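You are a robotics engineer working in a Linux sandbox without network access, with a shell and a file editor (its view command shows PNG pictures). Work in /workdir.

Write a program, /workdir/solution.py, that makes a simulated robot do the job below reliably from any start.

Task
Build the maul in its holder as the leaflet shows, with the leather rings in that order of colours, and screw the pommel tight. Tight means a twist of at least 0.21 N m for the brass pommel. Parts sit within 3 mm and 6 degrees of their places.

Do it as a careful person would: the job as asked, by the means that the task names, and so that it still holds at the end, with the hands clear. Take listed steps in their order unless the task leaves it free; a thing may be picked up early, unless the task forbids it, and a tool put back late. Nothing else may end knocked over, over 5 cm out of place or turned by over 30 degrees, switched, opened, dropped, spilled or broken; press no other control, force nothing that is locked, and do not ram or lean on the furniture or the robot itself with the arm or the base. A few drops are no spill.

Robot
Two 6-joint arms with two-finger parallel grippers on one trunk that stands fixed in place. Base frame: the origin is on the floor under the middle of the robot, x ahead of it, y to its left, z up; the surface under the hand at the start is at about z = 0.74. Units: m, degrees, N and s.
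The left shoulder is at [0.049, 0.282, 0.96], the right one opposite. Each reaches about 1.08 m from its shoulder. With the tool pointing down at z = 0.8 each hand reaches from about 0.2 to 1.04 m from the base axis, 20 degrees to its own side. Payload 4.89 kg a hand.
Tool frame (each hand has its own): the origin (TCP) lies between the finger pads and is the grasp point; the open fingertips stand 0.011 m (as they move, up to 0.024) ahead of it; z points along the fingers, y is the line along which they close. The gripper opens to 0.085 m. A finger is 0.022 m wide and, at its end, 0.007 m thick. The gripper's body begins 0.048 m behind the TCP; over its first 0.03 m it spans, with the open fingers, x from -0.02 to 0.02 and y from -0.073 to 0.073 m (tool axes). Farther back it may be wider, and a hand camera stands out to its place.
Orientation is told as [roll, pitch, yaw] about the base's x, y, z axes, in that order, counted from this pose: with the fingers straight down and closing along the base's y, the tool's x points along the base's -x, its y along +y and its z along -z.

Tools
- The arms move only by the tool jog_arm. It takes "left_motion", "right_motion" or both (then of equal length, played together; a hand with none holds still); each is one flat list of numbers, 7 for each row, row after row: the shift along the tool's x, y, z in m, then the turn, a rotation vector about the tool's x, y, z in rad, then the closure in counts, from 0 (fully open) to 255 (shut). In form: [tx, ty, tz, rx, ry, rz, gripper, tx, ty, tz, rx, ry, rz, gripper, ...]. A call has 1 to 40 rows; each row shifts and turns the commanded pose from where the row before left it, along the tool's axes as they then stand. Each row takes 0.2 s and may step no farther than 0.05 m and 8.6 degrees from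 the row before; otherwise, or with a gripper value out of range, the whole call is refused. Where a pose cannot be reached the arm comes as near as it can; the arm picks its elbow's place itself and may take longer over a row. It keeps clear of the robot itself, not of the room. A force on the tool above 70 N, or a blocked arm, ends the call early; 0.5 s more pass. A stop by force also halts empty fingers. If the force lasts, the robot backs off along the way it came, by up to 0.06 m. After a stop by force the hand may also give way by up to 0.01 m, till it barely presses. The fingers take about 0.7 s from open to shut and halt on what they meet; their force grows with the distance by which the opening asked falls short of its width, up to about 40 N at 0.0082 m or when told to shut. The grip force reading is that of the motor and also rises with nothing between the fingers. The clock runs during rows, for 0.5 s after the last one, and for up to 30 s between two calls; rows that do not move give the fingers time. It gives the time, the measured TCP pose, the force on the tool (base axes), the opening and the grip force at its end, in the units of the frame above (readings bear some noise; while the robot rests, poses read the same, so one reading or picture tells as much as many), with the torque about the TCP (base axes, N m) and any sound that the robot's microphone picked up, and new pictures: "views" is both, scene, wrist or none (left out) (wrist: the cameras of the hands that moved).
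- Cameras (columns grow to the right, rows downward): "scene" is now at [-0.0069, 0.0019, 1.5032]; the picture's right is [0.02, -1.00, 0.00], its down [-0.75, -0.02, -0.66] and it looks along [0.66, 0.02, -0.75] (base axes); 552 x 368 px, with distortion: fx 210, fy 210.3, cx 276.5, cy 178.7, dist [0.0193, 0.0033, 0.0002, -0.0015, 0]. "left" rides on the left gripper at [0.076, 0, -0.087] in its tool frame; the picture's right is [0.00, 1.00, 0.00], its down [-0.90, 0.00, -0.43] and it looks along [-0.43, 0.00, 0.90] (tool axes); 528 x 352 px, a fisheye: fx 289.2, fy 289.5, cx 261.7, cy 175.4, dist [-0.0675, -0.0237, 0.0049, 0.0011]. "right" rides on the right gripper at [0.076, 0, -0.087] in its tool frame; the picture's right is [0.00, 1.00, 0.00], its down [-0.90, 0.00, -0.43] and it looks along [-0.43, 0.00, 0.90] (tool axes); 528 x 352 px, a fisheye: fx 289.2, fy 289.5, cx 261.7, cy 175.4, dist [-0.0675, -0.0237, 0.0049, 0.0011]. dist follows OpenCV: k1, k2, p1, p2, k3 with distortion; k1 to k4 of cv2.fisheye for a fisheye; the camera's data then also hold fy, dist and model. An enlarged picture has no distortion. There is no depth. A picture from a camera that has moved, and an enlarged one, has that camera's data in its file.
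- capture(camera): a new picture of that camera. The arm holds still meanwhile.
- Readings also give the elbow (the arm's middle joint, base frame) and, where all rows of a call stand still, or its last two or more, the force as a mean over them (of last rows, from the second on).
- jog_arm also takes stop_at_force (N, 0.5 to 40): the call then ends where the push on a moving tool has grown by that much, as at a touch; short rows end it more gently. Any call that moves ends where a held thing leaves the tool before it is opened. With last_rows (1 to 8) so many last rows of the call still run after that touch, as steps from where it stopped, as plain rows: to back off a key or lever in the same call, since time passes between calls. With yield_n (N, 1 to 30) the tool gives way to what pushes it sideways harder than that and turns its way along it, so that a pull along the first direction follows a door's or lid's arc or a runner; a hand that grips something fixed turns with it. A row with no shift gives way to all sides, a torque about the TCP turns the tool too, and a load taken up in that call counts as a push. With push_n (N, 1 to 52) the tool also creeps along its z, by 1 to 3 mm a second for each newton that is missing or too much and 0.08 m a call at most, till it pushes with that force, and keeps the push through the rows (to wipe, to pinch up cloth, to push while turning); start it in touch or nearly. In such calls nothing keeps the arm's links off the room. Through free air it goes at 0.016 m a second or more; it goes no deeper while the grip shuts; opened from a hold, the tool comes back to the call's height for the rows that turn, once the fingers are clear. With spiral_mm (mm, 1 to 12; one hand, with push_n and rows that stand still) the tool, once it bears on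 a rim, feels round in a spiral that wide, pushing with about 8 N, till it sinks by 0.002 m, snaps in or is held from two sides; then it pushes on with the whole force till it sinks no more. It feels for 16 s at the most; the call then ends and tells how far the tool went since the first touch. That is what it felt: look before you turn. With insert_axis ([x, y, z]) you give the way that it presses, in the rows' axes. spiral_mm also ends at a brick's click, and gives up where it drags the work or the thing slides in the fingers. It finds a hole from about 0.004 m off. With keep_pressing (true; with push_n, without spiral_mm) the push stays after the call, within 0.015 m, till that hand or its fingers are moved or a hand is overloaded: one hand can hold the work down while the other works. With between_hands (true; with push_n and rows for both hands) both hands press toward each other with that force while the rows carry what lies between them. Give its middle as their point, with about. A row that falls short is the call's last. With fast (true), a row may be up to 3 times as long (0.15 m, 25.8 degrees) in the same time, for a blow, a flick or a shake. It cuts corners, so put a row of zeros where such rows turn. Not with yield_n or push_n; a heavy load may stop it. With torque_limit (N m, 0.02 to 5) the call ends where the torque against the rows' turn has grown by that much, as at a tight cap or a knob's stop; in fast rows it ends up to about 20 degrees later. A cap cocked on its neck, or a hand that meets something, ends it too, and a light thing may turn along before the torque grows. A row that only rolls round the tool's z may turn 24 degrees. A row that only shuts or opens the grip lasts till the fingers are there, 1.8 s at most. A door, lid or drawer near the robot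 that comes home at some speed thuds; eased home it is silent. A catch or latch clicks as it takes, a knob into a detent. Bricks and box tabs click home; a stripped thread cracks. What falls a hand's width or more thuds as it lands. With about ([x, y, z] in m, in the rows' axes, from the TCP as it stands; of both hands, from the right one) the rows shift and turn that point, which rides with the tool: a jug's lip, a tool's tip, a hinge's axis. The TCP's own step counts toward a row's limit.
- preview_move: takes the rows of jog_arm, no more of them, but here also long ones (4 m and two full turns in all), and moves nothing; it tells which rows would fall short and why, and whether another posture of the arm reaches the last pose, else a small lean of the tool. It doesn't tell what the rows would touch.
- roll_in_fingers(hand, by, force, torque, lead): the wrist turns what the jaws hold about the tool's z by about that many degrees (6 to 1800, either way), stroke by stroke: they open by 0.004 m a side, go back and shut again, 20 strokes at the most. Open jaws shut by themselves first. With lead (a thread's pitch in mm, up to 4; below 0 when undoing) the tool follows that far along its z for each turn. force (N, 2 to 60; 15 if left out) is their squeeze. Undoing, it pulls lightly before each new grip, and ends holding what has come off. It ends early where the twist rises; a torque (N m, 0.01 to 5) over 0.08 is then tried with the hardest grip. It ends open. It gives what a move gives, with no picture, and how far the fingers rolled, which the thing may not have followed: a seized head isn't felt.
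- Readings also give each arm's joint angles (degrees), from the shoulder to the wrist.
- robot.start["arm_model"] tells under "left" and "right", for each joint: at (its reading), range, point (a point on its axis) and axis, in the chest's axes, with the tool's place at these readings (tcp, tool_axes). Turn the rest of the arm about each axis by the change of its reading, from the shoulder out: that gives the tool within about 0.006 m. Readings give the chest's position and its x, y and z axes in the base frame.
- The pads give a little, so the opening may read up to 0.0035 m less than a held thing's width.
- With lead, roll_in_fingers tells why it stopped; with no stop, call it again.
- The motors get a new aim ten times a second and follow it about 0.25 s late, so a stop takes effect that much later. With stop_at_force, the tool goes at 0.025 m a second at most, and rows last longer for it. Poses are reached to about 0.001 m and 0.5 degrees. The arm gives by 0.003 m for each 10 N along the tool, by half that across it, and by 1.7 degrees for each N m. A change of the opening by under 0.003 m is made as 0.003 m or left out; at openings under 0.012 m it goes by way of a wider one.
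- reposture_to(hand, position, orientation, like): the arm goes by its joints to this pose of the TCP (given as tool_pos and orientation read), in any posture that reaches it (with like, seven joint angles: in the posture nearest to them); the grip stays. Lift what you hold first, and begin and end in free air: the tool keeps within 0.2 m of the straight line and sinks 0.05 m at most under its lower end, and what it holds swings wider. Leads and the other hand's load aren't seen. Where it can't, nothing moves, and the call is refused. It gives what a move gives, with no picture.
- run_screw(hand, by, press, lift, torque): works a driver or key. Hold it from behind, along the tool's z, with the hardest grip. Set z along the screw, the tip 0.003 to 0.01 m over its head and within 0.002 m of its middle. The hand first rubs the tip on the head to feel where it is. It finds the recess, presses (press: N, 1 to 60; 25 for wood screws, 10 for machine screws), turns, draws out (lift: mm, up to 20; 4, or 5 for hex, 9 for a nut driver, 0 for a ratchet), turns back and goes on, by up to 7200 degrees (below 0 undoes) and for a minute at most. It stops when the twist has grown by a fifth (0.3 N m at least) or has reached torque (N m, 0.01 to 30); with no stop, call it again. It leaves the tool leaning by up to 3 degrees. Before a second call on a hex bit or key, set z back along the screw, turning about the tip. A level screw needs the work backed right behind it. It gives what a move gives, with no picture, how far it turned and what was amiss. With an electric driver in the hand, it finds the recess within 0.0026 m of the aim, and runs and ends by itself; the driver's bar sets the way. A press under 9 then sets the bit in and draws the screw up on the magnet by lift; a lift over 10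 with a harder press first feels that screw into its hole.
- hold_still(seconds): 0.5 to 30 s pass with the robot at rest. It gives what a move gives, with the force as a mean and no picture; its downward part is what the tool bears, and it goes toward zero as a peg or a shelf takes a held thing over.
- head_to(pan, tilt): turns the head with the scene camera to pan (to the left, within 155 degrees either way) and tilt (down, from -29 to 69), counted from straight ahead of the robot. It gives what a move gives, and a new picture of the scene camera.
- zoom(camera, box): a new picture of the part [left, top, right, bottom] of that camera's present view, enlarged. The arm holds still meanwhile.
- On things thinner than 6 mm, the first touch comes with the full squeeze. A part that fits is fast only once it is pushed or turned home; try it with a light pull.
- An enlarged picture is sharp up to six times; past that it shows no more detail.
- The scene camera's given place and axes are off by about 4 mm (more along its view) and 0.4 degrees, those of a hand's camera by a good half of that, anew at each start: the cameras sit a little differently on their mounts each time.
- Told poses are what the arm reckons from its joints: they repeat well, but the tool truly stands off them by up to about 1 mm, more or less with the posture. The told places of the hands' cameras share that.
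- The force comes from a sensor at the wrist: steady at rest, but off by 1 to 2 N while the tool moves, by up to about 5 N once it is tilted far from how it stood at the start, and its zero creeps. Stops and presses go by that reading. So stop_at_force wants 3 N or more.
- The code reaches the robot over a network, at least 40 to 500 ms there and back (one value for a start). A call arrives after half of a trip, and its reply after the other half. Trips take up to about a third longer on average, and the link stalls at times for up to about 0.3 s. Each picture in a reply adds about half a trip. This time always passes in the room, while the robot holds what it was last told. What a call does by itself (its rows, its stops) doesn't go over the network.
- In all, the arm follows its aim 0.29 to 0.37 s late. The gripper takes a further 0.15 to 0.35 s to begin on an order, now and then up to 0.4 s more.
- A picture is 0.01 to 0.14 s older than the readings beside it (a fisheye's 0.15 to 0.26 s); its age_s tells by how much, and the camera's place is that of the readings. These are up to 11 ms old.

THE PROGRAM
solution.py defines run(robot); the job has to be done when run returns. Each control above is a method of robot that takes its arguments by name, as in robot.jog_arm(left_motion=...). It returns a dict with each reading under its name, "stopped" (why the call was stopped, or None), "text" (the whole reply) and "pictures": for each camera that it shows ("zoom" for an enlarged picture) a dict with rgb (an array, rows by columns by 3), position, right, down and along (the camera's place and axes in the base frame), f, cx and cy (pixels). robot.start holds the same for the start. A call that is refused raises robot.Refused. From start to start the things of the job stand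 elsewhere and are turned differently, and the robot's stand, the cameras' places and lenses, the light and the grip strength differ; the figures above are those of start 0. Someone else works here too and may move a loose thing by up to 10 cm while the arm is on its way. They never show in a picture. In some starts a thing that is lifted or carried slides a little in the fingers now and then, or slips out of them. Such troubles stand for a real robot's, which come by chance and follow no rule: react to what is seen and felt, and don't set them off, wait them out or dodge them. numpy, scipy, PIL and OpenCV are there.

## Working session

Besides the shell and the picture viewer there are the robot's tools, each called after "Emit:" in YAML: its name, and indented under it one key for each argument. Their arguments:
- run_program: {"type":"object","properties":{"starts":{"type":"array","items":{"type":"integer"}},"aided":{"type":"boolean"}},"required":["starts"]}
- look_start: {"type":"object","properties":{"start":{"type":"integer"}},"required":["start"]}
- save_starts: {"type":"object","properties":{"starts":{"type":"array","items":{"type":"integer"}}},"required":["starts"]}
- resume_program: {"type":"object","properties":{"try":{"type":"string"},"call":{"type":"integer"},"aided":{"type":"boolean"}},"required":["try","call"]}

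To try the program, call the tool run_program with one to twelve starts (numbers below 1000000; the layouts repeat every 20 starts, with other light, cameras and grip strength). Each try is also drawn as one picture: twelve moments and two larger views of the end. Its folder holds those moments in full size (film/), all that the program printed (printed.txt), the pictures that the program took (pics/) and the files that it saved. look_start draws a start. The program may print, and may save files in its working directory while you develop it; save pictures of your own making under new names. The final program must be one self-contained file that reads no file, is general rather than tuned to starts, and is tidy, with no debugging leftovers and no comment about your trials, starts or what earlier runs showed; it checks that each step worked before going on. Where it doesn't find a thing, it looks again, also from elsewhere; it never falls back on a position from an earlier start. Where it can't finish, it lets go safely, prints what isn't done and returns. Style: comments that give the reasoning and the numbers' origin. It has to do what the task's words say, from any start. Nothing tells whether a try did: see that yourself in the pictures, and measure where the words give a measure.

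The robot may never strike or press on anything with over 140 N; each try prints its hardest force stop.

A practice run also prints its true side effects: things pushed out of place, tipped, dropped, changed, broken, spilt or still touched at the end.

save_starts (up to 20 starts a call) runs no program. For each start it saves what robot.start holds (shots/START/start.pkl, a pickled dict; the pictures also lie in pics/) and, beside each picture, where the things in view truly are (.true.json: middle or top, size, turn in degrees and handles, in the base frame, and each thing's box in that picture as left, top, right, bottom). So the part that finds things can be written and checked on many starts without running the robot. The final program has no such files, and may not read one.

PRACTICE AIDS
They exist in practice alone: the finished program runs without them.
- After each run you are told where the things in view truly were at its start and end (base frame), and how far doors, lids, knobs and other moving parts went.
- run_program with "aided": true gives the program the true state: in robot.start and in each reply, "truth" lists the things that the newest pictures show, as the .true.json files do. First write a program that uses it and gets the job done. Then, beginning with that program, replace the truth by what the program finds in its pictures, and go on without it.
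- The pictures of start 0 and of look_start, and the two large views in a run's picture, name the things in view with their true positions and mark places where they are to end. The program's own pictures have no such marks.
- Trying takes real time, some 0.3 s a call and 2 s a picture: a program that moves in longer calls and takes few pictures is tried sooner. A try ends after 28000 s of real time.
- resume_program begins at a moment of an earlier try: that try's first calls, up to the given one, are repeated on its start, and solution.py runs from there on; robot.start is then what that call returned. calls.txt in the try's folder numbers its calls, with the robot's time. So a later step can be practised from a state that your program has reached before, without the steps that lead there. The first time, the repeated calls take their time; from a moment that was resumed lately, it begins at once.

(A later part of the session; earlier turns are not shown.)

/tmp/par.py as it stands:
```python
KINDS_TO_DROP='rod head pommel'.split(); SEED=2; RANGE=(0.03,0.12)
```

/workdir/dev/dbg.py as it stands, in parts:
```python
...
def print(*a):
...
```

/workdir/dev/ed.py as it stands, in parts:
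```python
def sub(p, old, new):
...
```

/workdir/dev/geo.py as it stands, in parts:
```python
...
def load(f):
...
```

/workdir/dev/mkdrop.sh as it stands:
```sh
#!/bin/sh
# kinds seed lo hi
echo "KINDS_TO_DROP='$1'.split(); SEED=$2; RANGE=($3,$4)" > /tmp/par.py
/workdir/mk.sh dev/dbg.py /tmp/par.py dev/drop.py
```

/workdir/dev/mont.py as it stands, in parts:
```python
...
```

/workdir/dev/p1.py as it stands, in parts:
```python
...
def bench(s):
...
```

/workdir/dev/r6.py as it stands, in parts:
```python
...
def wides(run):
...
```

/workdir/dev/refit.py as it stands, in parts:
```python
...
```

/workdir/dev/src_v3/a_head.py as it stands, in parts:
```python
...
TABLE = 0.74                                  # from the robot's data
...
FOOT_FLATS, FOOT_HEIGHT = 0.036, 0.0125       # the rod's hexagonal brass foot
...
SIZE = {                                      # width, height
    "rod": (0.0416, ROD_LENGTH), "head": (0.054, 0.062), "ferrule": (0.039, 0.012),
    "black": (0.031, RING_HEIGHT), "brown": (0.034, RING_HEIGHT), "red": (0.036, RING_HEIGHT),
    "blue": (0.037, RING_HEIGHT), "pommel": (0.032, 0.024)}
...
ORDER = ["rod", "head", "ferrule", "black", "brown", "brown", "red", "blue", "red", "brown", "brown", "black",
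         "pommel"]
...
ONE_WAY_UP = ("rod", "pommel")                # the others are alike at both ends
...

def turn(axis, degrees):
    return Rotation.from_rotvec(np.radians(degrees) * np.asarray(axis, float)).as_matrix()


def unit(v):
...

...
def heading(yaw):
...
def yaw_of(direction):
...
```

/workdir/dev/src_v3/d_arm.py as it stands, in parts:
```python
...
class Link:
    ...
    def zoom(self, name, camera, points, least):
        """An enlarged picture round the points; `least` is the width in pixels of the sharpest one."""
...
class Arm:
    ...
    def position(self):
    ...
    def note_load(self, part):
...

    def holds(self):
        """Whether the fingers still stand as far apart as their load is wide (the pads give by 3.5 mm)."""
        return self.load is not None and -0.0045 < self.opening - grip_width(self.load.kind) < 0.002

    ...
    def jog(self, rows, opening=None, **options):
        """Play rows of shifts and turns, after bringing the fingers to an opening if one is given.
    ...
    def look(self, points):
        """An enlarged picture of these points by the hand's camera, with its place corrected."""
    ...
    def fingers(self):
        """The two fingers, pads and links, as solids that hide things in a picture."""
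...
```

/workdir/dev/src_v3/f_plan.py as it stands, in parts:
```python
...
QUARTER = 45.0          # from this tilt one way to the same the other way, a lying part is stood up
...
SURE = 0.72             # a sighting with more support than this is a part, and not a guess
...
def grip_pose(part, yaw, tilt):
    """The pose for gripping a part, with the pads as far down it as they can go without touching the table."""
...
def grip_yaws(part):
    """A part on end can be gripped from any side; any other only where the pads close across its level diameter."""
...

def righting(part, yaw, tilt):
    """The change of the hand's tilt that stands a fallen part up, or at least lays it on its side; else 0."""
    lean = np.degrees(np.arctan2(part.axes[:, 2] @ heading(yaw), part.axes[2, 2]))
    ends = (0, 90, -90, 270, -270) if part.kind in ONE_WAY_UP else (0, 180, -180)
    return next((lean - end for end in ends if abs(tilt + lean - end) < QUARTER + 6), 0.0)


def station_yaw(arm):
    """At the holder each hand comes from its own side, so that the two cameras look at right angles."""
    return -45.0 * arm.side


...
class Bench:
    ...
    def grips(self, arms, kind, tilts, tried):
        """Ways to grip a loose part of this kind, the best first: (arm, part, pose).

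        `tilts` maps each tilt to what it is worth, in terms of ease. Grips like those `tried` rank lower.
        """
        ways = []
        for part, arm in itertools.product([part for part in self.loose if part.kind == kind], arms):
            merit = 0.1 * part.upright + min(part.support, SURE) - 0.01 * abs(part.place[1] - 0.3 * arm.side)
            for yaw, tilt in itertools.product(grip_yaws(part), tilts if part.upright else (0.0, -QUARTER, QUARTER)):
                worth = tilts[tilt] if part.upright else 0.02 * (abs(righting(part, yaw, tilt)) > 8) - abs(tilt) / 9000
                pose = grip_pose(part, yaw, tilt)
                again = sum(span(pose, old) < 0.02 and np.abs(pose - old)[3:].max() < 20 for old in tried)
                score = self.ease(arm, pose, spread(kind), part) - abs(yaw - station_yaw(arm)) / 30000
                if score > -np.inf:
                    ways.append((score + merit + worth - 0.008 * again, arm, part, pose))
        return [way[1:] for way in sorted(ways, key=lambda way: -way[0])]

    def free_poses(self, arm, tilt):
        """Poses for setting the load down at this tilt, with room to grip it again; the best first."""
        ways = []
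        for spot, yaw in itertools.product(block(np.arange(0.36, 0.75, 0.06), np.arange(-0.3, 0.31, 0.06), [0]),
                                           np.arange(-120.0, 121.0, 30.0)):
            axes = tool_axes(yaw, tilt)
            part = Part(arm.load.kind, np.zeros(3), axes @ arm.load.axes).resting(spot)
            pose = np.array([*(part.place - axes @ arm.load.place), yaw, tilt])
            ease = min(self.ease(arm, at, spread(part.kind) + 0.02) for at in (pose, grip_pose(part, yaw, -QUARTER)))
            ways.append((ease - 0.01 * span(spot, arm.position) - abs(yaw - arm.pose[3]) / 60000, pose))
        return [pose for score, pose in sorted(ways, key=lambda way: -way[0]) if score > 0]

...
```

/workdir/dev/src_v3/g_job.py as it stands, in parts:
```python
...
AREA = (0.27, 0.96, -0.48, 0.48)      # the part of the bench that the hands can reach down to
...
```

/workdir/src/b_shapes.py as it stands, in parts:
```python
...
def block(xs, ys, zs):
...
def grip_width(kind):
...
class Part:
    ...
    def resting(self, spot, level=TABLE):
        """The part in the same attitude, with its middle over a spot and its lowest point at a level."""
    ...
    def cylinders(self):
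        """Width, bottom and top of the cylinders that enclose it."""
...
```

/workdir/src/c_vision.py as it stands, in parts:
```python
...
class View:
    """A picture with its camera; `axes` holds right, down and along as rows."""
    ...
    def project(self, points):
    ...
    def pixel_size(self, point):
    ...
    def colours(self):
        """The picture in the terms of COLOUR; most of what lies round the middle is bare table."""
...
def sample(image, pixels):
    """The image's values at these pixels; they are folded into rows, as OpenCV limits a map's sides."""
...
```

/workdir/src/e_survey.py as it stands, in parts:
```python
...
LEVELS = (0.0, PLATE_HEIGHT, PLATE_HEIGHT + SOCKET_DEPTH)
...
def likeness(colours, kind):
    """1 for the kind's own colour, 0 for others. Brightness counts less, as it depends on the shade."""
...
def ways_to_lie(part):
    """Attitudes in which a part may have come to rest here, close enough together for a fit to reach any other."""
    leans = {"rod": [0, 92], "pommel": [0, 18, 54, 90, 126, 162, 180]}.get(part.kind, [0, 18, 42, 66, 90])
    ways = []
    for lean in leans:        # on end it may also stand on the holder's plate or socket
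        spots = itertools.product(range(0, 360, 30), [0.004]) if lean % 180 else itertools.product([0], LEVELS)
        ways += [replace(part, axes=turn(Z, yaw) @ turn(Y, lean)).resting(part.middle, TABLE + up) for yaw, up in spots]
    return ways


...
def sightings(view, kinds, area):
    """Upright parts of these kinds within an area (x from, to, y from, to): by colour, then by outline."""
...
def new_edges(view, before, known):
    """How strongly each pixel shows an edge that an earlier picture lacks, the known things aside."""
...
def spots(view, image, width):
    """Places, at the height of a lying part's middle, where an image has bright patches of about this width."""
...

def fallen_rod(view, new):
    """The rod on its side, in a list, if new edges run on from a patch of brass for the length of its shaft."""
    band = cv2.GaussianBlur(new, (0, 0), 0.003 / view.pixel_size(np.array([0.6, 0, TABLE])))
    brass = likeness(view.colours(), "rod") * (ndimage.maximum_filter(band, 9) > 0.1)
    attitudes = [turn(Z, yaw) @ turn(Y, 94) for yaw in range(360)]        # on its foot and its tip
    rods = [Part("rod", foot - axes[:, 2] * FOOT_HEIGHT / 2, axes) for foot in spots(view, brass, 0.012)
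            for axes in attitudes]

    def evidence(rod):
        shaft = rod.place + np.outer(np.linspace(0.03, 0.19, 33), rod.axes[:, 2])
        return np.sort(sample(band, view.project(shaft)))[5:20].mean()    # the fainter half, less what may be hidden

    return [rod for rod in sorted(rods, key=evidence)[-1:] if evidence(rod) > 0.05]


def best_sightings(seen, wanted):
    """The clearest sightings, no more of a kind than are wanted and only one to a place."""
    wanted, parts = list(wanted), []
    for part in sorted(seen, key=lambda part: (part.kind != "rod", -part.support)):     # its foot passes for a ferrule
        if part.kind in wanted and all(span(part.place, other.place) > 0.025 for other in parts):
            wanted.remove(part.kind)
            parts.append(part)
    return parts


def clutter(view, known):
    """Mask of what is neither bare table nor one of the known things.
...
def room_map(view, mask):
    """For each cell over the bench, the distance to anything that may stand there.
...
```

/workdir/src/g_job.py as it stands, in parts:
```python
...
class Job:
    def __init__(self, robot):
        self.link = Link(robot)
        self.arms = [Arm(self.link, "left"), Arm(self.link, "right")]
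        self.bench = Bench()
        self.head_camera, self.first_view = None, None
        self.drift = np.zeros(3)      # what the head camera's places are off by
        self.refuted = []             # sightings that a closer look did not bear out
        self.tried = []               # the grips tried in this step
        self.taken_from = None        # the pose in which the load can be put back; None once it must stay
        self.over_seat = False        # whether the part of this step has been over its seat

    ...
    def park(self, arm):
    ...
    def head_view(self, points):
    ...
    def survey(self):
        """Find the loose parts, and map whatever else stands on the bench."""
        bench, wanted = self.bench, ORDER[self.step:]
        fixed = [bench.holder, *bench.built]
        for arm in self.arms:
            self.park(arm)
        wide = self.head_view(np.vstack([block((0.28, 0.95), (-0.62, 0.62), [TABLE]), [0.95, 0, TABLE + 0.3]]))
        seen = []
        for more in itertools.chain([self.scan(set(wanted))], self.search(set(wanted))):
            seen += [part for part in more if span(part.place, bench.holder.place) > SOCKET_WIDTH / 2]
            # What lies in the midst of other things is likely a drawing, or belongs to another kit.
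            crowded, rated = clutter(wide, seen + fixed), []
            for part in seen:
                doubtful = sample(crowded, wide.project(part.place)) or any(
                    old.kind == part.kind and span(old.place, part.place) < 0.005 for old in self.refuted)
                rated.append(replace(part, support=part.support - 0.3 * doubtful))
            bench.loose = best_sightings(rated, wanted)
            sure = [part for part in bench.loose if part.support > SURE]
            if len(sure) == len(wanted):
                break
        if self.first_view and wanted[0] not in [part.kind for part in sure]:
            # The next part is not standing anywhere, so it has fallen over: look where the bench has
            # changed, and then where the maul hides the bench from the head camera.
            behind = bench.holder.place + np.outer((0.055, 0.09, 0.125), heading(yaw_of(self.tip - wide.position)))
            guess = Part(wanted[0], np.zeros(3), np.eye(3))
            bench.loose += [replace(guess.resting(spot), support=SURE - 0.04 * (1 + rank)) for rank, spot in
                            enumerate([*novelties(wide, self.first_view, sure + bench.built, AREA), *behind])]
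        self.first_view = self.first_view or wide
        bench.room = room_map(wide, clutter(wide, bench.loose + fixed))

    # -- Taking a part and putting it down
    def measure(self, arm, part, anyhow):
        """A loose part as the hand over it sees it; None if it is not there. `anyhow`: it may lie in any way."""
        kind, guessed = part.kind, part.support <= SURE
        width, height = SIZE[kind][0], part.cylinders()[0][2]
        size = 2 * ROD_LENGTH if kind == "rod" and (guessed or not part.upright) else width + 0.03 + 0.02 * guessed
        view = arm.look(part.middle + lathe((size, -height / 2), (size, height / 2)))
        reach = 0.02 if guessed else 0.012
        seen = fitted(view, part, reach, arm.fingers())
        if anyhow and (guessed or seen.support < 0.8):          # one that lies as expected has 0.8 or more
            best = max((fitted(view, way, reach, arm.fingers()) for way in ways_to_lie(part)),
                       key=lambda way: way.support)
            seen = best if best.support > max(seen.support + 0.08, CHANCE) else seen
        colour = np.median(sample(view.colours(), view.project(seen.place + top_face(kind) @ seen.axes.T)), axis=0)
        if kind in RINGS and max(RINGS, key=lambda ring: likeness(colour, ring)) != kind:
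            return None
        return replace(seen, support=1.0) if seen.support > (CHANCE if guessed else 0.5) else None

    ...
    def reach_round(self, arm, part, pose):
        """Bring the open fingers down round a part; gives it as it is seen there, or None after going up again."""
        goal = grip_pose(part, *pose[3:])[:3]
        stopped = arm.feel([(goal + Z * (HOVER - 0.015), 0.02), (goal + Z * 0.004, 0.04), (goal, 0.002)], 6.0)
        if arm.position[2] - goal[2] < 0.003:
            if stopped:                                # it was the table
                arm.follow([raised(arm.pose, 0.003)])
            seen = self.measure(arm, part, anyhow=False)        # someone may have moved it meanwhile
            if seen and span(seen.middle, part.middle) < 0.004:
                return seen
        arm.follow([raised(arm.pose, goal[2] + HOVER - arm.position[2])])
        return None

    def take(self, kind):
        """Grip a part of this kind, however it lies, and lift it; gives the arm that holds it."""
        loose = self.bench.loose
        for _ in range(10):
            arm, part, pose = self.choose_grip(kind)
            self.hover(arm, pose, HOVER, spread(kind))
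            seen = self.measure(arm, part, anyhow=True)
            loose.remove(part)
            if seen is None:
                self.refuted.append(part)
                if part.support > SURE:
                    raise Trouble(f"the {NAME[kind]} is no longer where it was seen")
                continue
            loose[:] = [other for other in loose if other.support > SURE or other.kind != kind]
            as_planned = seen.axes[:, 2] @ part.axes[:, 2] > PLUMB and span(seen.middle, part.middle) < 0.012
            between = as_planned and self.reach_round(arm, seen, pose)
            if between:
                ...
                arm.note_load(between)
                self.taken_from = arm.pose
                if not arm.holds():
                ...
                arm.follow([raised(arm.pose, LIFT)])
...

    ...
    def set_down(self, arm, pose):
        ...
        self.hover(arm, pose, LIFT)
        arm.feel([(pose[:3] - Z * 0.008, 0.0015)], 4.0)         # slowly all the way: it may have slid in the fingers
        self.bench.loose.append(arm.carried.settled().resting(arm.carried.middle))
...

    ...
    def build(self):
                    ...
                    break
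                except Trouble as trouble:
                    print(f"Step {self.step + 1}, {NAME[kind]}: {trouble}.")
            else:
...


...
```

View /workdir/pics/v.png

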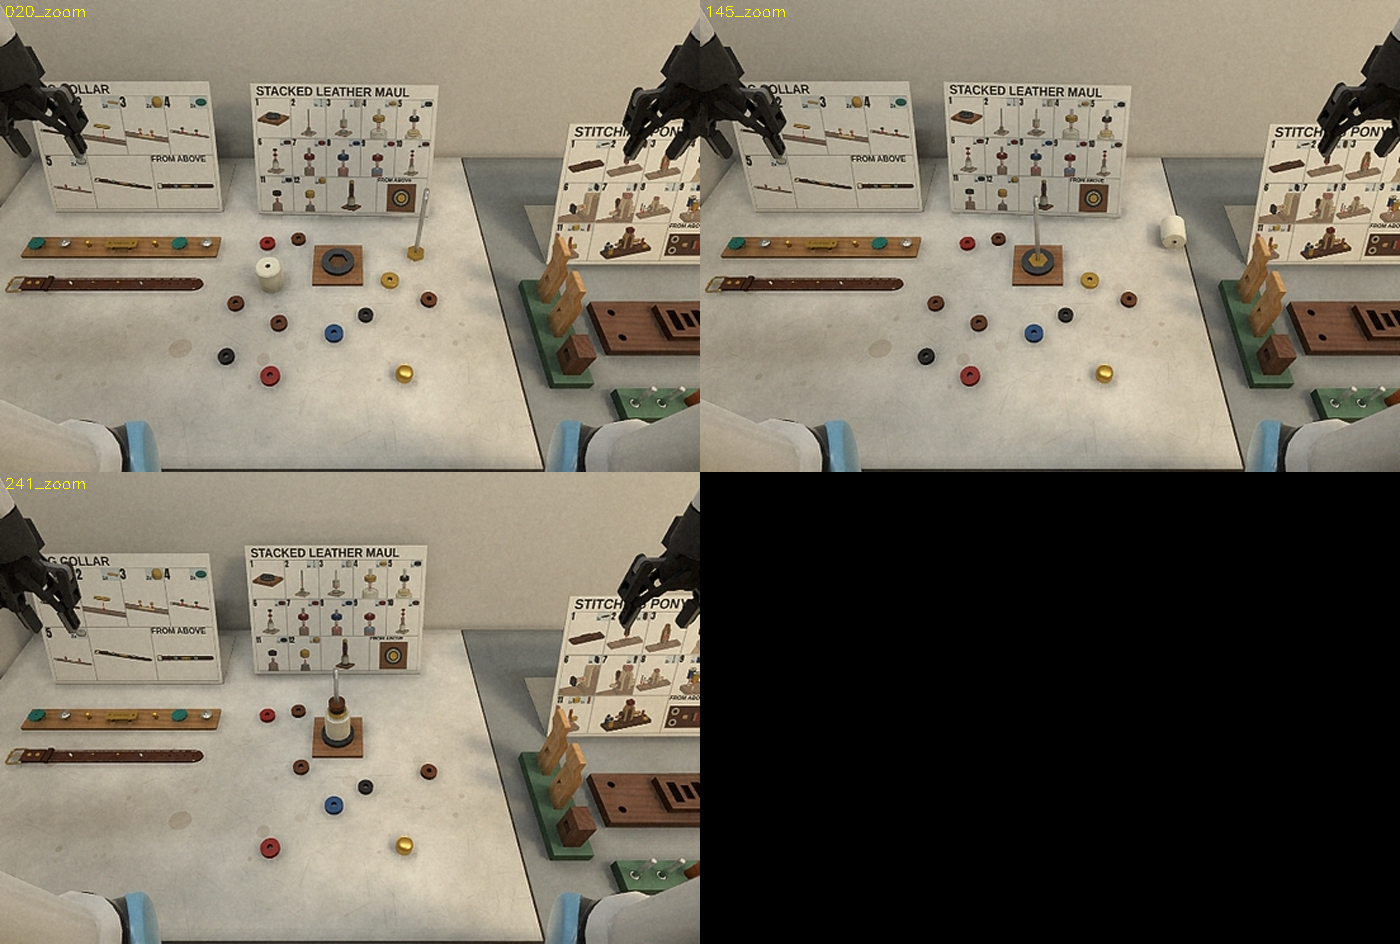

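```bash
cd /workdir; python3 dev/mont.py 028_start9 2 700 020_zoom 018_zoom 145_zoom 241_zoom 2>/dev/null; ls runs/028_start9/pics | grep png | head -12 | tr '\n' ' '; python3 - <<'E'
exec(open('/workdir/dev/r6.py').read().split('tiles=[]')[0])
W=wides('028_start9'); print([(n,v.centre.round(1),v.focal.round(1),v.position.round(4)) for n,v in W])
ims=[]
for n,v in W[2:4]:
    new=new_edges(v,W[0][1],[]); im=np.ascontiguousarray(v.rgb[...,::-1]).copy(); im[...,2]=np.maximum(im[...,2],np.clip(new*900,0,255)); ims.append(im)
cv2.imwrite('/workdir/pics/v.png',np.hstack([W[0][1].rgb[...,::-1]]+ims))
E
grep -n "set_down" -B8 -A14 runs/028_start6/log.txt | grep -v "   seen\|   fit" | cut -c1-210 | sed 's/ T \[[^]]*\]//' | head -50
```

```text
000_left.png 000_right.png 000_scene.png 003_zoom.png 006_zoom.png 009_zoom.png 012_zoom.png 013_scene.png 014_zoom.png 015_zoom.png 017_zoom.png 020_zoom.png [('020', array([274.9, 203.6]), array([341.1, 341.1]), array([-0.01,  0.  ,  1.5 ])), ('037', array([274.9, 203.6]), array([341.1, 341.1]), array([-0.01,  0.  ,  1.5 ])), ('145', array([274.9, 203.6]), array([341.1, 341.1]), array([-0.01,  0.  ,  1.5 ])), ('241', array([274.9, 203.6]), array([341.1, 341.1]), array([-0.01,  0.  ,  1.5 ])), ('341', array([274.9, 203.6]), array([341.1, 341.1]), array([-0.01, -0.  ,  1.5 ])), ('353', array([274.9, 203.6]), array([341.1, 341.1]), array([-0.01, -0.  ,  1.5 ]))]
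1137-#270 705.4 jog_ l [484.6  88.1 768.8] [0.0, 0.0, -42.6] F [0.1, 0.2, 0.4] w 0.04 0.1 {'stop_at_force': 6.0}  
1140-#272 708.0 jog_ l [484.6  88.2 768.9] [0.0, -0.1, -42.5] F [-0.04, 0.29, 0.31] w 0.0097 43.0   
1141-#273 709.5 jog_ l [484.4  88.1 808.5] [0.0, -0.1, -42.6] F [-0.1, 0.0, -2.5] w 0.0097 42.2   
1142:-- set_down left
1143-#274 713.2 jog_ l [498.  145.4 814.1] [0.0, 5.5, -29.9] F [0.0, -0.2, -2.5] w 0.0097 42.6   
1144-#275 720.4 jog_ l [497.3 146.3 773.8] [0.0, 5.5, -29.9] F [0.5, 0.1, -1.3] w 0.0097 42.4 {'stop_at_force': 4.0} stopped in row 32 (left hand): FORCE 
1145-#276 722.7 jog_ l [496.9 146.3 825.9] [0.0, 5.5, -29.9] F [0.2, 0.3, 0.1] w 0.04 0.1   
1146--- take rod
1147-#277 725.7 jog_ l [482.9 153.5 857.6] [0.0, -45.1, -29.9] F [0.8, 0.2, -0.6] w 0.04 0.0   
--
1483-#334 889.2 jog_ l [493.  151.6 773.9] [-0.1, 0.2, -30.4] F [0.2, -0.2, 0.6] w 0.04 0.0 {'stop_at_force': 6.0}  
1486-#336 892.0 jog_ l [492.9 151.6 774. ] [-0.1, 0.1, -30.4] F [-0.22, -0.1, 0.77] w 0.0099 42.9   
1487-#337 893.6 jog_ l [492.6 151.8 814.1] [-0.1, 0.2, -30.4] F [-0.1, -0.5, -2.3] w 0.0099 43.1   
1488:-- set_down left
1489-#338 899.3 jog_ l [319.  206.6 829.4] [0.3, 15.9, -30.1] F [0.07, -0.24, -1.98] w 0.0099 43.3   
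1490-#339 905.9 jog_ l [318.2 207.2 789.6] [0.3, 15.9, -30.1] F [-0.4, 0.1, -1.8] w 0.0097 42.6 {'stop_at_force': 4.0} stopped in row 29 (left hand): FORCE 
1491-#340 908.0 jog_ l [318.9 206.9 826.9] [0.3, 15.9, -30.1] F [-0.2, 0.0, 0.2] w 0.04 0.1   
1492--- take rod
1493-#341 911.5 jog_ l [ 520.4  439.4 1119.8] [-0.3, -0.1, 0.0] F [-0.1, 0.0, 0.2] w 0.04 0.1   
1494-#342 917.1 jog_ r [325.6 147.4 884.6] [-0.3, -40.3, -26.3] F [-1.4, -1.5, -1.1] w 0.0396 0.1   
1495->> Step 1, rod: the right arm fell short: out of reach.
1496--- survey
1497-#343 921.7 jog_ r [ 518.2 -441.4 1118.4] [0.2, -0.3, -0.1] F [0.3, 1.0, -1.3] w 0.0396 0.1   
1500-#347 929.0 jog_ l [ 680.2  200.2 1100.1] [0.0, -0.3, 0.0] F [-0.2, 0.3, 0.8] w 0.0851 0.2   
1501-#349 932.0 jog_ l [ 520.4  440.  1119.6] [0.1, -0.1, 0.0] F [0.5, -0.3, 0.5] w 0.0851 0.0   
```

View /workdir/pics/v.png

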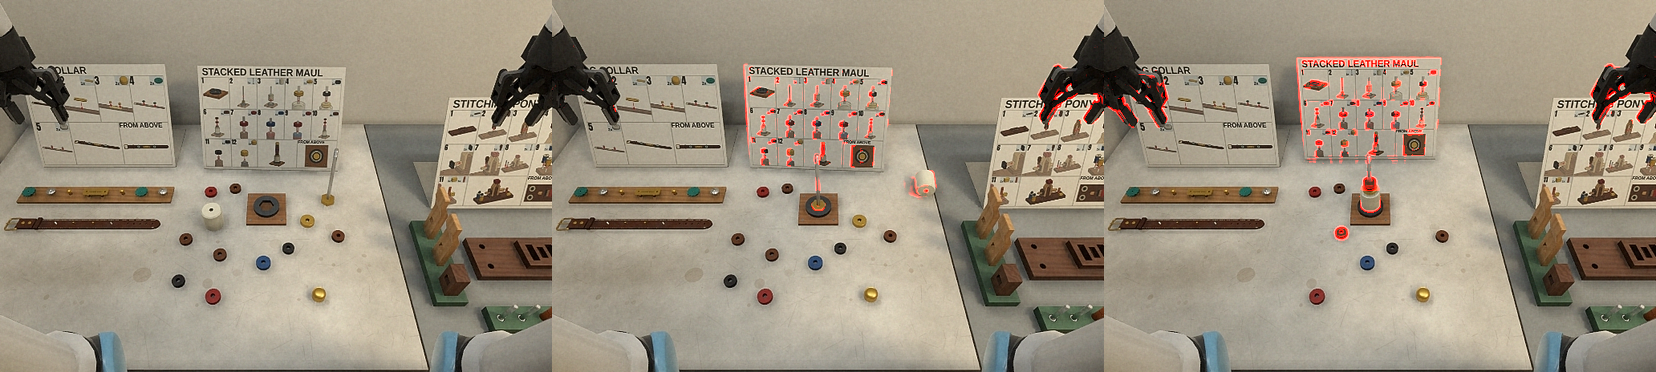

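```bash
cd /workdir && awk '/^#49 /{f=1} /^#175 /{f=0} f' runs/028_start9/log.txt | grep -v "   seen\|   fit" | cut -c1-150 | sed 's/ T \[[^]]*\]//; s/jog_ //; s/{.stop_at_force.: /{/' | grep -v "1119\.\|1120\.\|1100\.\|1099\." | head -80
```

```text
#49 91.2 r [ 600.1 -109.   860.6] [-0.1, 0.0, 90.3] F [-0.2, -0.1, 0.2] w 0.0397 0.0   
#51 97.2 r [ 601.6 -109.7  775.6] [-0.1, 0.0, 90.2] F [0.0, -0.2, 0.0] w 0.0397 0.1 {6.0}  
#53 99.3 r [ 601.6 -109.7  775.6] [-0.1, 0.0, 90.3] F [-0.14, -0.29, -0.01] w 0.0099 42.5   
#54 100.7 r [ 601.2 -110.1  815.8] [-0.1, 0.0, 90.2] F [0.8, -0.4, -2.5] w 0.0099 43.4   
-- set_down right
#55 104.6 r [ 660.6 -169.8  819.7] [0.4, 4.7, 90.3] F [0.5, -0.2, -1.2] w 0.0099 42.7   
#56 111.3 r [ 660.7 -170.8  778.1] [0.4, 4.5, 90.3] F [0.6, -0.9, -1.9] w 0.0099 43.2 {4.0} stopped in row
#57 113.6 r [ 660.2 -170.3  825.4] [-0.2, 4.5, 90.3] F [0.6, -0.4, -0.1] w 0.0403 0.0   
-- take rod
#58 115.2 r [ 659.4 -174.7  862. ] [0.2, -0.1, 89.9] F [0.5, 0.1, -0.2] w 0.0403 0.0   
#60 120.2 r [ 660.3 -173.   777.7] [0.2, -0.1, 89.9] F [0.3, -0.3, 0.0] w 0.0403 0.1 {6.0}  
#62 122.3 r [ 660.3 -173.   777.8] [0.2, -0.1, 90.0] F [0.24, -0.31, 0.26] w 0.0096 42.6   
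#63 123.6 r [ 660.1 -173.   818.2] [0.1, 0.0, 89.9] F [0.7, -0.4, -2.9] w 0.0096 43.3   
-- set_down right
#64 127.5 r [ 684.7 -223.   821. ] [-0.1, 4.0, 119.9] F [0.6, 0.1, -2.2] w 0.0096 42.5   
#65 133.6 r [ 685.4 -223.5  784.8] [-0.1, 3.9, 119.8] F [0.5, -0.5, 1.1] w 0.0 32.5 {4.0} stopped in row 27
#66 136.1 r [ 685.4 -223.7  830.2] [-0.1, 3.9, 119.8] F [0.3, -0.4, 0.0] w 0.04 0.1   
-- take rod
#68 146.0 l [ 686.3 -226.9  862.5] [0.1, 0.2, -60.8] F [0.1, 0.9, -0.1] w 0.0397 0.1   
#70 152.4 l [ 681.8 -226.   771.3] [0.1, 0.1, -60.7] F [0.0, 0.2, 0.2] w 0.0397 0.0 {6.0}  
#72 154.5 l [ 681.8 -226.   771.4] [0.1, 0.1, -60.6] F [-0.15, 0.11, 0.1] w 0.0096 42.6   
#73 155.8 l [ 682.  -225.8  811.8] [0.1, 0.2, -60.7] F [-0.1, 0.0, -2.8] w 0.0096 42.5   
-- set_down left
#74 164.2 l [ 658.4 -188.8  820.4] [0.1, -10.0, 89.6] F [0.32, -0.66, -2.08] w 0.0096 42.3   
#75 170.7 l [ 659.2 -190.   780.1] [0.1, -10.0, 89.6] F [0.6, -0.9, -1.9] w 0.0096 42.5 {4.0} stopped in ro
#76 173.1 l [ 659.2 -190.3  826.4] [0.0, -9.9, 89.6] F [0.8, -0.5, -0.6] w 0.04 0.1   
-- take rod
#78 181.7 r [ 659.1 -175.6  857. ] [0.1, 45.1, 90.6] F [2.5, -0.1, 2.3] w 0.04 0.1   
#80 188.1 r [ 661.1 -169.   767.8] [0.1, 45.1, 90.8] F [2.3, 0.2, 2.5] w 0.04 0.1 {6.0}  
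#82 190.2 r [ 661.  -169.   767.7] [0.1, 45.1, 90.7] F [2.17, 0.21, 2.43] w 0.0099 42.9   
#83 191.6 r [ 660.9 -169.2  807.7] [0.2, 45.0, 90.8] F [2.5, 0.2, -0.5] w 0.0099 42.9   
-- set_down right
#84 199.1 r [484.4  61.  856.6] [0.3, -41.1, 119.8] F [-1.59, -1.02, -4.03] w 0.0099 42.8   
#85 205.2 r [484.5  60.3 818.7] [0.3, -41.1, 119.8] F [-1.2, -1.4, -4.1] w 0.0099 43.3 {4.0} stopped in row
#86 208.2 r [484.5  60.3 985.8] [-0.2, -41.0, 120.0] F [-1.6, -0.8, -2.3] w 0.0403 0.1   
-- take rod
#87 213.6 r [468.6  52.5 904.7] [0.2, -0.3, 29.1] F [0.02, -0.46, -0.24] w 0.0403 0.2   
#90 224.4 l [482.   64.1 989.2] [0.1, -0.2, -44.7] F [0.1, 0.4, -0.1] w 0.04 0.0   
#92 233.8 l [480.   65.1 903.6] [0.0, -0.3, -44.6] F [-0.2, 0.2, 0.1] w 0.04 0.0 {6.0}  
#94 236.3 l [480.1  65.2 903.6] [0.1, -0.3, -44.6] F [0.14, 0.42, 0.25] w 0.0099 43.0   
#95 237.6 l [479.8  65.6 943.5] [0.0, -0.3, -44.6] F [-0.1, 0.2, -2.9] w 0.0099 42.7   
-- set_rod left
#96 240.2 l [598.8  29.2 949.3] [0.0, -0.3, -43.4] F [0.17, 0.28, -2.6] w 0.0099 43.0   
#98 241.5 l [598.5  30.2 933.7] [0.0, -0.3, -39.3] F [0.2, 0.4, -2.9] w 0.0099 43.1   
#100 245.6 l [599.5  30.1 915.8] [0.0, -0.3, -39.3] F [0.3, 0.6, -2.4] w 0.0099 43.2 {4.0} stopped in row 
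#101 248.1 l [599.4  30.2 997.3] [0.0, -0.3, -39.3] F [0.2, -0.2, -0.9] w 0.04 0.2   
-- is_on_rod right
#102 252.3 r [513.4 -55.  981.5] [-0.1, -36.2, 44.9] F [-1.7, 0.6, -3.2] w 0.0752 0.1   
-- take head
#104 255.5 l [547.9 175.6 878. ] [-0.3, -35.8, -45.0] F [0.1, 0.5, -0.5] w 0.068 0.1   
#106 260.5 l [548.5 176.7 792.9] [0.1, -36.0, -45.2] F [0.5, 1.4, 0.3] w 0.068 0.2 {6.0}  
#108 262.6 l [548.5 176.7 792.9] [0.1, -36.0, -45.2] F [0.34, 1.28, 0.51] w 0.0541 35.3   
#109 263.9 l [548.6 176.4 832.8] [0.0, -35.9, -45.1] F [-0.1, 0.9, -2.3] w 0.0541 34.7   
#111 271.3 l [ 497.5  -34.8 1039.7] [0.1, -36.0, -45.2] F [0.09, 0.9, -2.21] w 0.0541 35.2   
DROP head off [-96.47 -68.89]
#112 273.0 l [ 497.5  -34.8 1039.7] [0.1, -36.0, -45.2] F [0.21, 1.17, -1.12] w 0.0664 0.0   ['heard: thud']
>> Step 2, head: test drop.
#113 275.1 l [ 497.5  -35.  1093.3] [0.1, -35.9, -45.1] F [0.2, 1.1, -0.4] w 0.0704 0.2   
-- survey
   TRUTH maul head [0.68, -0.281, 0.767] [0.054, 0.054, 0.062] tilt 90 yaw 84.0 z [0.74, 0.794]
   LOOSE [855.  20.] 0.68 [ 655. -250.] 0.64 [830. 215.] 0.60 [ 955. -145.] 0.56 [890. 265.] 0.52 [945. 140.] 0.48 [825. 135.] 0.44 [880. 190.] 0.40 [
-- take head
#130 317.1 r [850.7  16.7 877. ] [-0.3, -36.1, 30.0] F [-3.69, 0.43, 1.6] w 0.0691 1.3   
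#133 353.6 l [ 650.  -247.6  877.1] [-0.1, -35.9, -30.1] F [1.23, 0.06, 0.01] w 0.0685 0.1   
#135 372.5 l [ 668.8 -279.   861.3] [0.0, -45.1, -7.2] F [1.6, -0.6, 0.5] w 0.0685 0.0   
#137 377.9 l [ 670.7 -280.1  776.1] [0.1, -45.1, -7.2] F [2.2, -0.2, 0.4] w 0.0685 0.0 {6.0}  
#139 380.2 l [ 670.6 -280.1  776.1] [0.1, -45.1, -7.2] F [2.33, -0.21, 0.53] w 0.0541 35.0   
#140 381.6 l [ 671.  -280.3  816.3] [0.1, -45.0, -7.2] F [2.1, -0.7, -1.7] w 0.0541 34.1   
-- set_down left
#141 388.4 l [ 547.6 -236.   822.1] [-0.1, 45.6, 29.9] F [-1.0, 2.5, -2.9] w 0.0541 35.2   
#142 395.3 l [ 547.6 -236.3  780.9] [-0.2, 45.5, 29.8] F [-1.4, 2.3, -1.0] w 0.0541 35.2 {4.0} stopped in
#143 397.5 l [ 547.2 -236.5  846.8] [-0.3, 45.5, 29.8] F [-1.4, 2.5, -1.8] w 0.0685 0.1   
-- take head
#144 402.8 l [ 535.9 -236.6  877.8] [0.3, -36.0, -45.0] F [0.34, 0.96, -0.16] w 0.0685 0.0   
#146 407.8 l [ 535.5 -237.4  792.6] [0.2, -36.0, -45.0] F [-0.1, 1.0, 0.2] w 0.0685 0.1 {6.0}  
#148 410.5 l [ 535.4 -237.4  792.7] [0.3, -36.0, -45.0] F [0.24, 0.79, 0.62] w 0.0536 42.0   
#149 411.9 l [ 535.8 -237.4  832.9] [0.0, -35.8, -45.2] F [0.6, 1.2, -2.0] w 0.0536 41.6   
-- thread left
#150 415.3 l [ 595.8   34.  1038.8] [0.0, -36.0, -45.2] F [0.6, 0.7, -1.6] w 0.0536 41.8   
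#151 419.2 r [513.8 -56.  980.3] [-0.4, -35.9, 45.2] F [-1.4, 1.2, -2.4] w 0.0752 0.1   
```

```bash
cd /workdir && python3 - <<'E'
import sys; sys.path.insert(0,'dev')
from ed import *
# --- survey helpers
between('e_survey.py','def fallen_rod(','def best_sightings','''def fallen_rod(view, new):
    """The rod as it most likely lies: where new edges run on from a patch of brass. None if there is no such patch.

    Its shiny shaft has no clear outline to fit. This is good to about 7 mm, half the room between open fingers.
    """
    band = cv2.GaussianBlur(new, (0, 0), 0.003 / view.pixel_size(np.array([0.6, 0, TABLE])))
    brass = likeness(view.colours(), "rod") * (ndimage.maximum_filter(band, 9) > 0.1)
    attitudes = [turn(Z, yaw) @ turn(Y, 94) for yaw in range(360)]        # resting on its foot and its tip

    def evidence(rod):
        shaft = rod.place + np.outer(np.linspace(0.03, 0.19, 33), rod.axes[:, 2])
        return np.sort(sample(band, view.project(shaft)))[5:20].mean()    # the fainter half, less what may be hidden

    return max((Part("rod", foot - axes[:, 2] * FOOT_HEIGHT / 2, axes) for foot in spots(view, brass, 0.012)
                for axes in attitudes), key=evidence, default=None)


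''')
sub('e_survey.py','''    leans = {"rod": [0, 92], "pommel"''','''    leans = {"rod": [0], "pommel"''')
sub('e_survey.py','''        spots = itertools.product(range(0, 360, 30), [0.004]) if lean % 180 else itertools.product([0], LEVELS)
        ways += [replace(part, axes=turn(Z, yaw) @ turn(Y, lean)).resting(part.middle, TABLE + up) for yaw, up in spots]
''','''        for yaw, up in itertools.product(range(0, 360, 30), [0.004]) if lean % 180 else itertools.product([0], LEVELS):
            ways.append(replace(part, axes=turn(Z, yaw) @ turn(Y, lean)).resting(part.middle, TABLE + up))
''')
sub('e_survey.py','''    for part in sorted(seen, key=lambda part: (part.kind != "rod", -part.support)):     # its foot passes for a ferrule
''','''    for part in sorted(seen, key=lambda part: -part.support - 0.2 * (part.kind == "rod")):  # a foot is like a ferrule
''')
# --- planning
between('f_plan.py','def righting(','def station_yaw','''def righting(part, yaw, tilt):
    """The change of the hand's tilt that stands a fallen part up, or lays an upturned one on its side; else 0."""
    lean = np.degrees(np.arctan2(part.axes[:, 2] @ heading(yaw), part.axes[2, 2]))
    ends = (0, 180, -180) if part.kind not in ONE_WAY_UP else (0,) if abs(lean) < 100 else (0, 90, -90, 270, -270)
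    return next((lean - end for end in ends if abs(tilt + lean - end) < QUARTER + 10), 0.0)


''')
between('f_plan.py','''            for yaw, tilt in itertools.product(grip_yaws(part)''','''                again = sum(''','''            # Where something stands beside a lying rod's balance point, it is gripped farther along.
            shifts = (0, 0.03, 0.06, 0.09) if kind == "rod" and not part.upright else (0,)
            for yaw, tilt, shift in itertools.product(
                    grip_yaws(part), tilts if part.upright else (0.0, -QUARTER, QUARTER), shifts):
                worth = tilts[tilt] if part.upright else 0.02 * bool(righting(part, yaw, tilt)) - abs(tilt) / 9000
                pose = grip_pose(part, yaw, tilt) + [*(part.axes[:, 2] * shift), 0, 0]
''')
sub('f_plan.py','''(score + merit + worth - 0.008 * again, arm, part, pose)''','''(score + merit + worth - 0.008 * again - 0.25 * shift, arm, part, pose)''')
sub('f_plan.py','np.arange(0.36, 0.75, 0.06)','np.arange(0.42, 0.75, 0.06)')
# --- arm
sub('d_arm.py','''    def holds(self):''','''    def grip(self, part):
        """Shut the fingers on a part with their full force, which they have from 8.2 mm short of its width."""
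        self.jog([], grip_width(part.kind) - 0.009)
        axis, closing = part.axes[:, 2], self.axes[:, 1]
        # The pads turn its axis square to the line along which they close.
        square = turn(np.cross(closing, axis), np.degrees(axis @ closing)) @ part.axes
        self.note_load(replace(part, axes=square))

    def holds(self):''')
# --- job
between('g_job.py','''        if self.first_view and wanted[0] not in''','''    # -- Taking a part''','''        if self.first_view and wanted[0] not in [part.kind for part in sure]:
            guesses = self.guesses(wide, new_edges(wide, self.first_view, sure + bench.built))
            bench.loose += [replace(part, support=SURE - 0.04 * (1 + rank)) for rank, part in enumerate(guesses)]
        self.first_view = self.first_view or wide
        # What was once in the way stays on the map, or a wrong guess could cut a hole in it.
        self.obstacles = self.obstacles | clutter(wide, bench.loose + fixed)
        bench.room = room_map(wide, self.obstacles)

    def guesses(self, view, new):
        """Where the next part may be if it is not standing on the table, the likeliest place first."""
        guess, holder = Part(ORDER[self.step], np.zeros(3), np.eye(3)), self.bench.holder
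        if guess.kind == "rod":
            # Standing on the holder it looks much as if it lay pointing away, so a hand first looks from above.
            rod = fallen_rod(view, new)
            return [guess.resting(rod.middle, TABLE + LEVELS[-1]), rod] if rod else []
        # Where the bench has changed, and then where the maul hides it from the head camera.
        behind = holder.place + np.outer((0.055, 0.09, 0.125), heading(yaw_of(holder.place - view.position)))
        return [guess.resting(spot) for spot in (*spots(view, new, 0.03), *behind)]

''')
sub('g_job.py','''        self.head_camera, self.first_view = None, None
''','''        self.head_camera, self.first_view = None, None
        self.obstacles = False        # mask of what is in the way, in pictures like the first view
''')
between('g_job.py','''        width, height = SIZE[kind][0], part.cylinders()[0][2]
        size =''','''        view = arm.look(part.middle''','''        if kind == "rod" and not part.upright:                  # see fallen_rod
            return replace(part, support=1.0)
        size, height = SIZE[kind][0] + (0.05 if guessed else 0.03), part.cylinders()[0][2]
''')
sub('g_job.py','''        goal = grip_pose(part, *pose[3:])[:3]
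        stopped''','''        goal = pose[:3]
        stopped''')
between('g_job.py','''            between = as_planned and''','''                self.taken_from = arm.pose''','''            correction = grip_pose(seen, *pose[3:]) - grip_pose(part, *pose[3:])
            between = as_planned and self.reach_round(arm, seen, pose + correction)
            if between:
                arm.grip(between)
''')
sub('g_job.py','pose[:3] - Z * 0.008, 0.0015','pose[:3] - Z * 0.012, 0.0015')
sub('g_job.py','''                except Trouble as trouble:
                    print(f"Step''','''                except SETBACKS as trouble:
                    print(f"Step''')
sub('g_job.py','''    except Trouble as trouble:
        print(f"Not''','''    except SETBACKS as trouble:
        print(f"Not''')
sub('g_job.py','''    except Trouble as trouble:
        print(f"The hands''','''    except SETBACKS as trouble:
        print(f"The hands''')
sub('a_head.py','''def turn(axis, degrees):''','''SETBACKS = (Trouble, ValueError, cv2.error)       # the last two: a fit to a picture that shows something else


def turn(axis, degrees):''')
E
python3 - <<'E'
exec(open('/workdir/dev/refit.py').read())
a=unit(np.array([1,0.1,0.05])); c=Y
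print(turn(np.cross(c,a),np.degrees(a@c))@a)
E
awk 'length>120{print FILENAME": "FNR": "length}' src/*.py; cat dev/s5.py; cat dev/base.py
```

```text
[1.   0.   0.05]
exec(open('/workdir/dev/base.py').read())
for s in STARTS:
    d=load(s); seen=[]
    for i,area in enumerate([(0.55,0.93,-0.02,0.45),(0.55,0.93,-0.45,0.02),(0.28,0.58,-0.02,0.45),(0.28,0.58,-0.45,0.02)]):
        seen+=sightings(View(d[f't{i}']),list(COLOUR),area)
    v=View(d['wide']); cr=clutter(v,seen)
    tp=true_parts(d['truth']) if 'truth' in d else []
    good=[];bad=[]
    for p in seen:
        r=p.support-0.3*sample(cr,v.project(p.place))
        (good if p.kind=='holder' or any(k==p.kind and span(q,p.place)<0.02 for k,q in tp) else bad).append(f'{p.kind[:3]}{r:.2f}')
    print(s,' '.join(good),'| FALSE',' '.join(bad),flush=True)
import glob,pickle,sys,time
src=''.join(open(f).read() for f in sorted(glob.glob('/workdir/src/[a-z]_*.py')))
exec(compile(src,'src','exec'))
sys.path.insert(0,'/workdir/dev'); from mont import mont
np.set_printoptions(precision=2, suppress=True, linewidth=160)
STARTS=[0,1,2,3,5,7,9,12,13,15,17,18]

def load(s): return pickle.load(open(f'/workdir/runs/007_start{s}/pics.pkl','rb'))
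def true_parts(t):
    out=[]
    for x in t:
        n=x['name']; w=round(x['size'][0]*1000)
        k={'core rod':'rod','maul head':'head','brass ferrule':'ferrule','brass pommel':'pommel'}.get(n) or ({31:'black',34:'brown',36:'red',37:'blue'}.get(w) if n=='leather ring' else None)
        if k: out.append((k,np.array([*x['centre'][:2],x['foot_top_z'][0]])))
    return out
```

```bash
cd /workdir && cat > dev/s7.py <<'E'
exec(open('/workdir/dev/refit.py').read())
import json,time
for run in sorted(glob.glob('/workdir/runs/01[78]_*')+glob.glob('/workdir/runs/02[578]_*')):
    V=[]
    for f in sorted(glob.glob(f'{run}/pics/*zoom.json'))[:16]:
        j=json.load(open(f))
        if j['position'][2]>1.4: j['rgb']=cv2.imread(f[:-5]+'.png')[...,::-1].copy(); V.append(View(j))
    t=time.time(); out=[]
    for v,ys in zip(V[:2],((AREA[2],0.02),(-0.02,AREA[3]))):
        out+=sightings(v,['rod'],(*AREA[:2],*ys))
    print(run[14:],' '.join(f'({p.place[0]*1000:.0f},{p.place[1]*1000:.0f}){p.support:.2f}' for p in out),f'{time.time()-t:.0f}s',flush=True)
E
timeout 560 python3 dev/s7.py
```

```text
017_start2 (730,165)0.82 0s
017_start7 (688,-209)0.91 (900,-299)0.67 (901,-300)0.65 1s
018_start11 (664,222)0.93 0s
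018_start12 (428,-150)0.97 0s
018_start13 (454,-116)0.98 1s
018_start14 (738,117)0.92 0s
018_start15 (517,-49)0.97 0s
018_start2 (730,165)0.83 0s
018_start4 (707,-243)0.90 (894,-194)0.66 0s
018_start8 (645,-312)0.86 0s
025_start16 (612,-147)0.97 (893,-157)0.65 0s
025_start17 (806,-59)0.96 (954,-160)0.70 0s
025_start18 (623,23)0.97 (972,-192)0.72 (623,23)0.99 0s
025_start19 (468,-112)0.96 1s
027_start17 (806,-59)0.96 (954,-160)0.70 0s
027_start19 (468,-112)0.95 1s
028_start10 (701,-108)0.82 0s
028_start3 (352,-227)0.92 0s
028_start6 (713,-44)0.86 1s
028_start9 (638,-152)0.97 0s
```

```bash
cd /workdir && python3 - <<'E'
import sys; sys.path.insert(0,'dev')
from ed import *
sub('e_survey.py','''    for part in sorted(seen, key=lambda part: -part.support - 0.2 * (part.kind == "rod")):  # a foot is like a ferrule
''','''    # The rod has the better claim to its place, as its foot also passes for the ferrule.
    for part in sorted(seen, key=lambda part: -part.support - 0.25 * (part.kind == "rod")):
''')
E
cat >> dev/drop.py <<'E'
class _Stop(BaseException): pass
_add=Job.add
def _add2(self,*a):
    if self.step>=STOP:
        for arm in self.arms: self.park(arm)
        self.head_view(np.vstack([block((0.28, 0.95), (-0.62, 0.62), [TABLE]), [0.95, 0, TABLE + 0.3]]))
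        raise _Stop
    return _add(self,*a)
Job.add=_add2
_run3=run
def run(robot):
    try: _run3(robot)
    except _Stop: print('stopped as planned')
E
sed -i 's/RANGE=(\$3,\$4)"/RANGE=($3,$4); STOP=${5:-99}"/' dev/mkdrop.sh; dev/mkdrop.sh "rod head" 2 0.03 0.12 2; cat /tmp/par.py
```

```text
KINDS_TO_DROP='rod head'.split(); SEED=2; RANGE=(0.03,0.12); STOP=2
```

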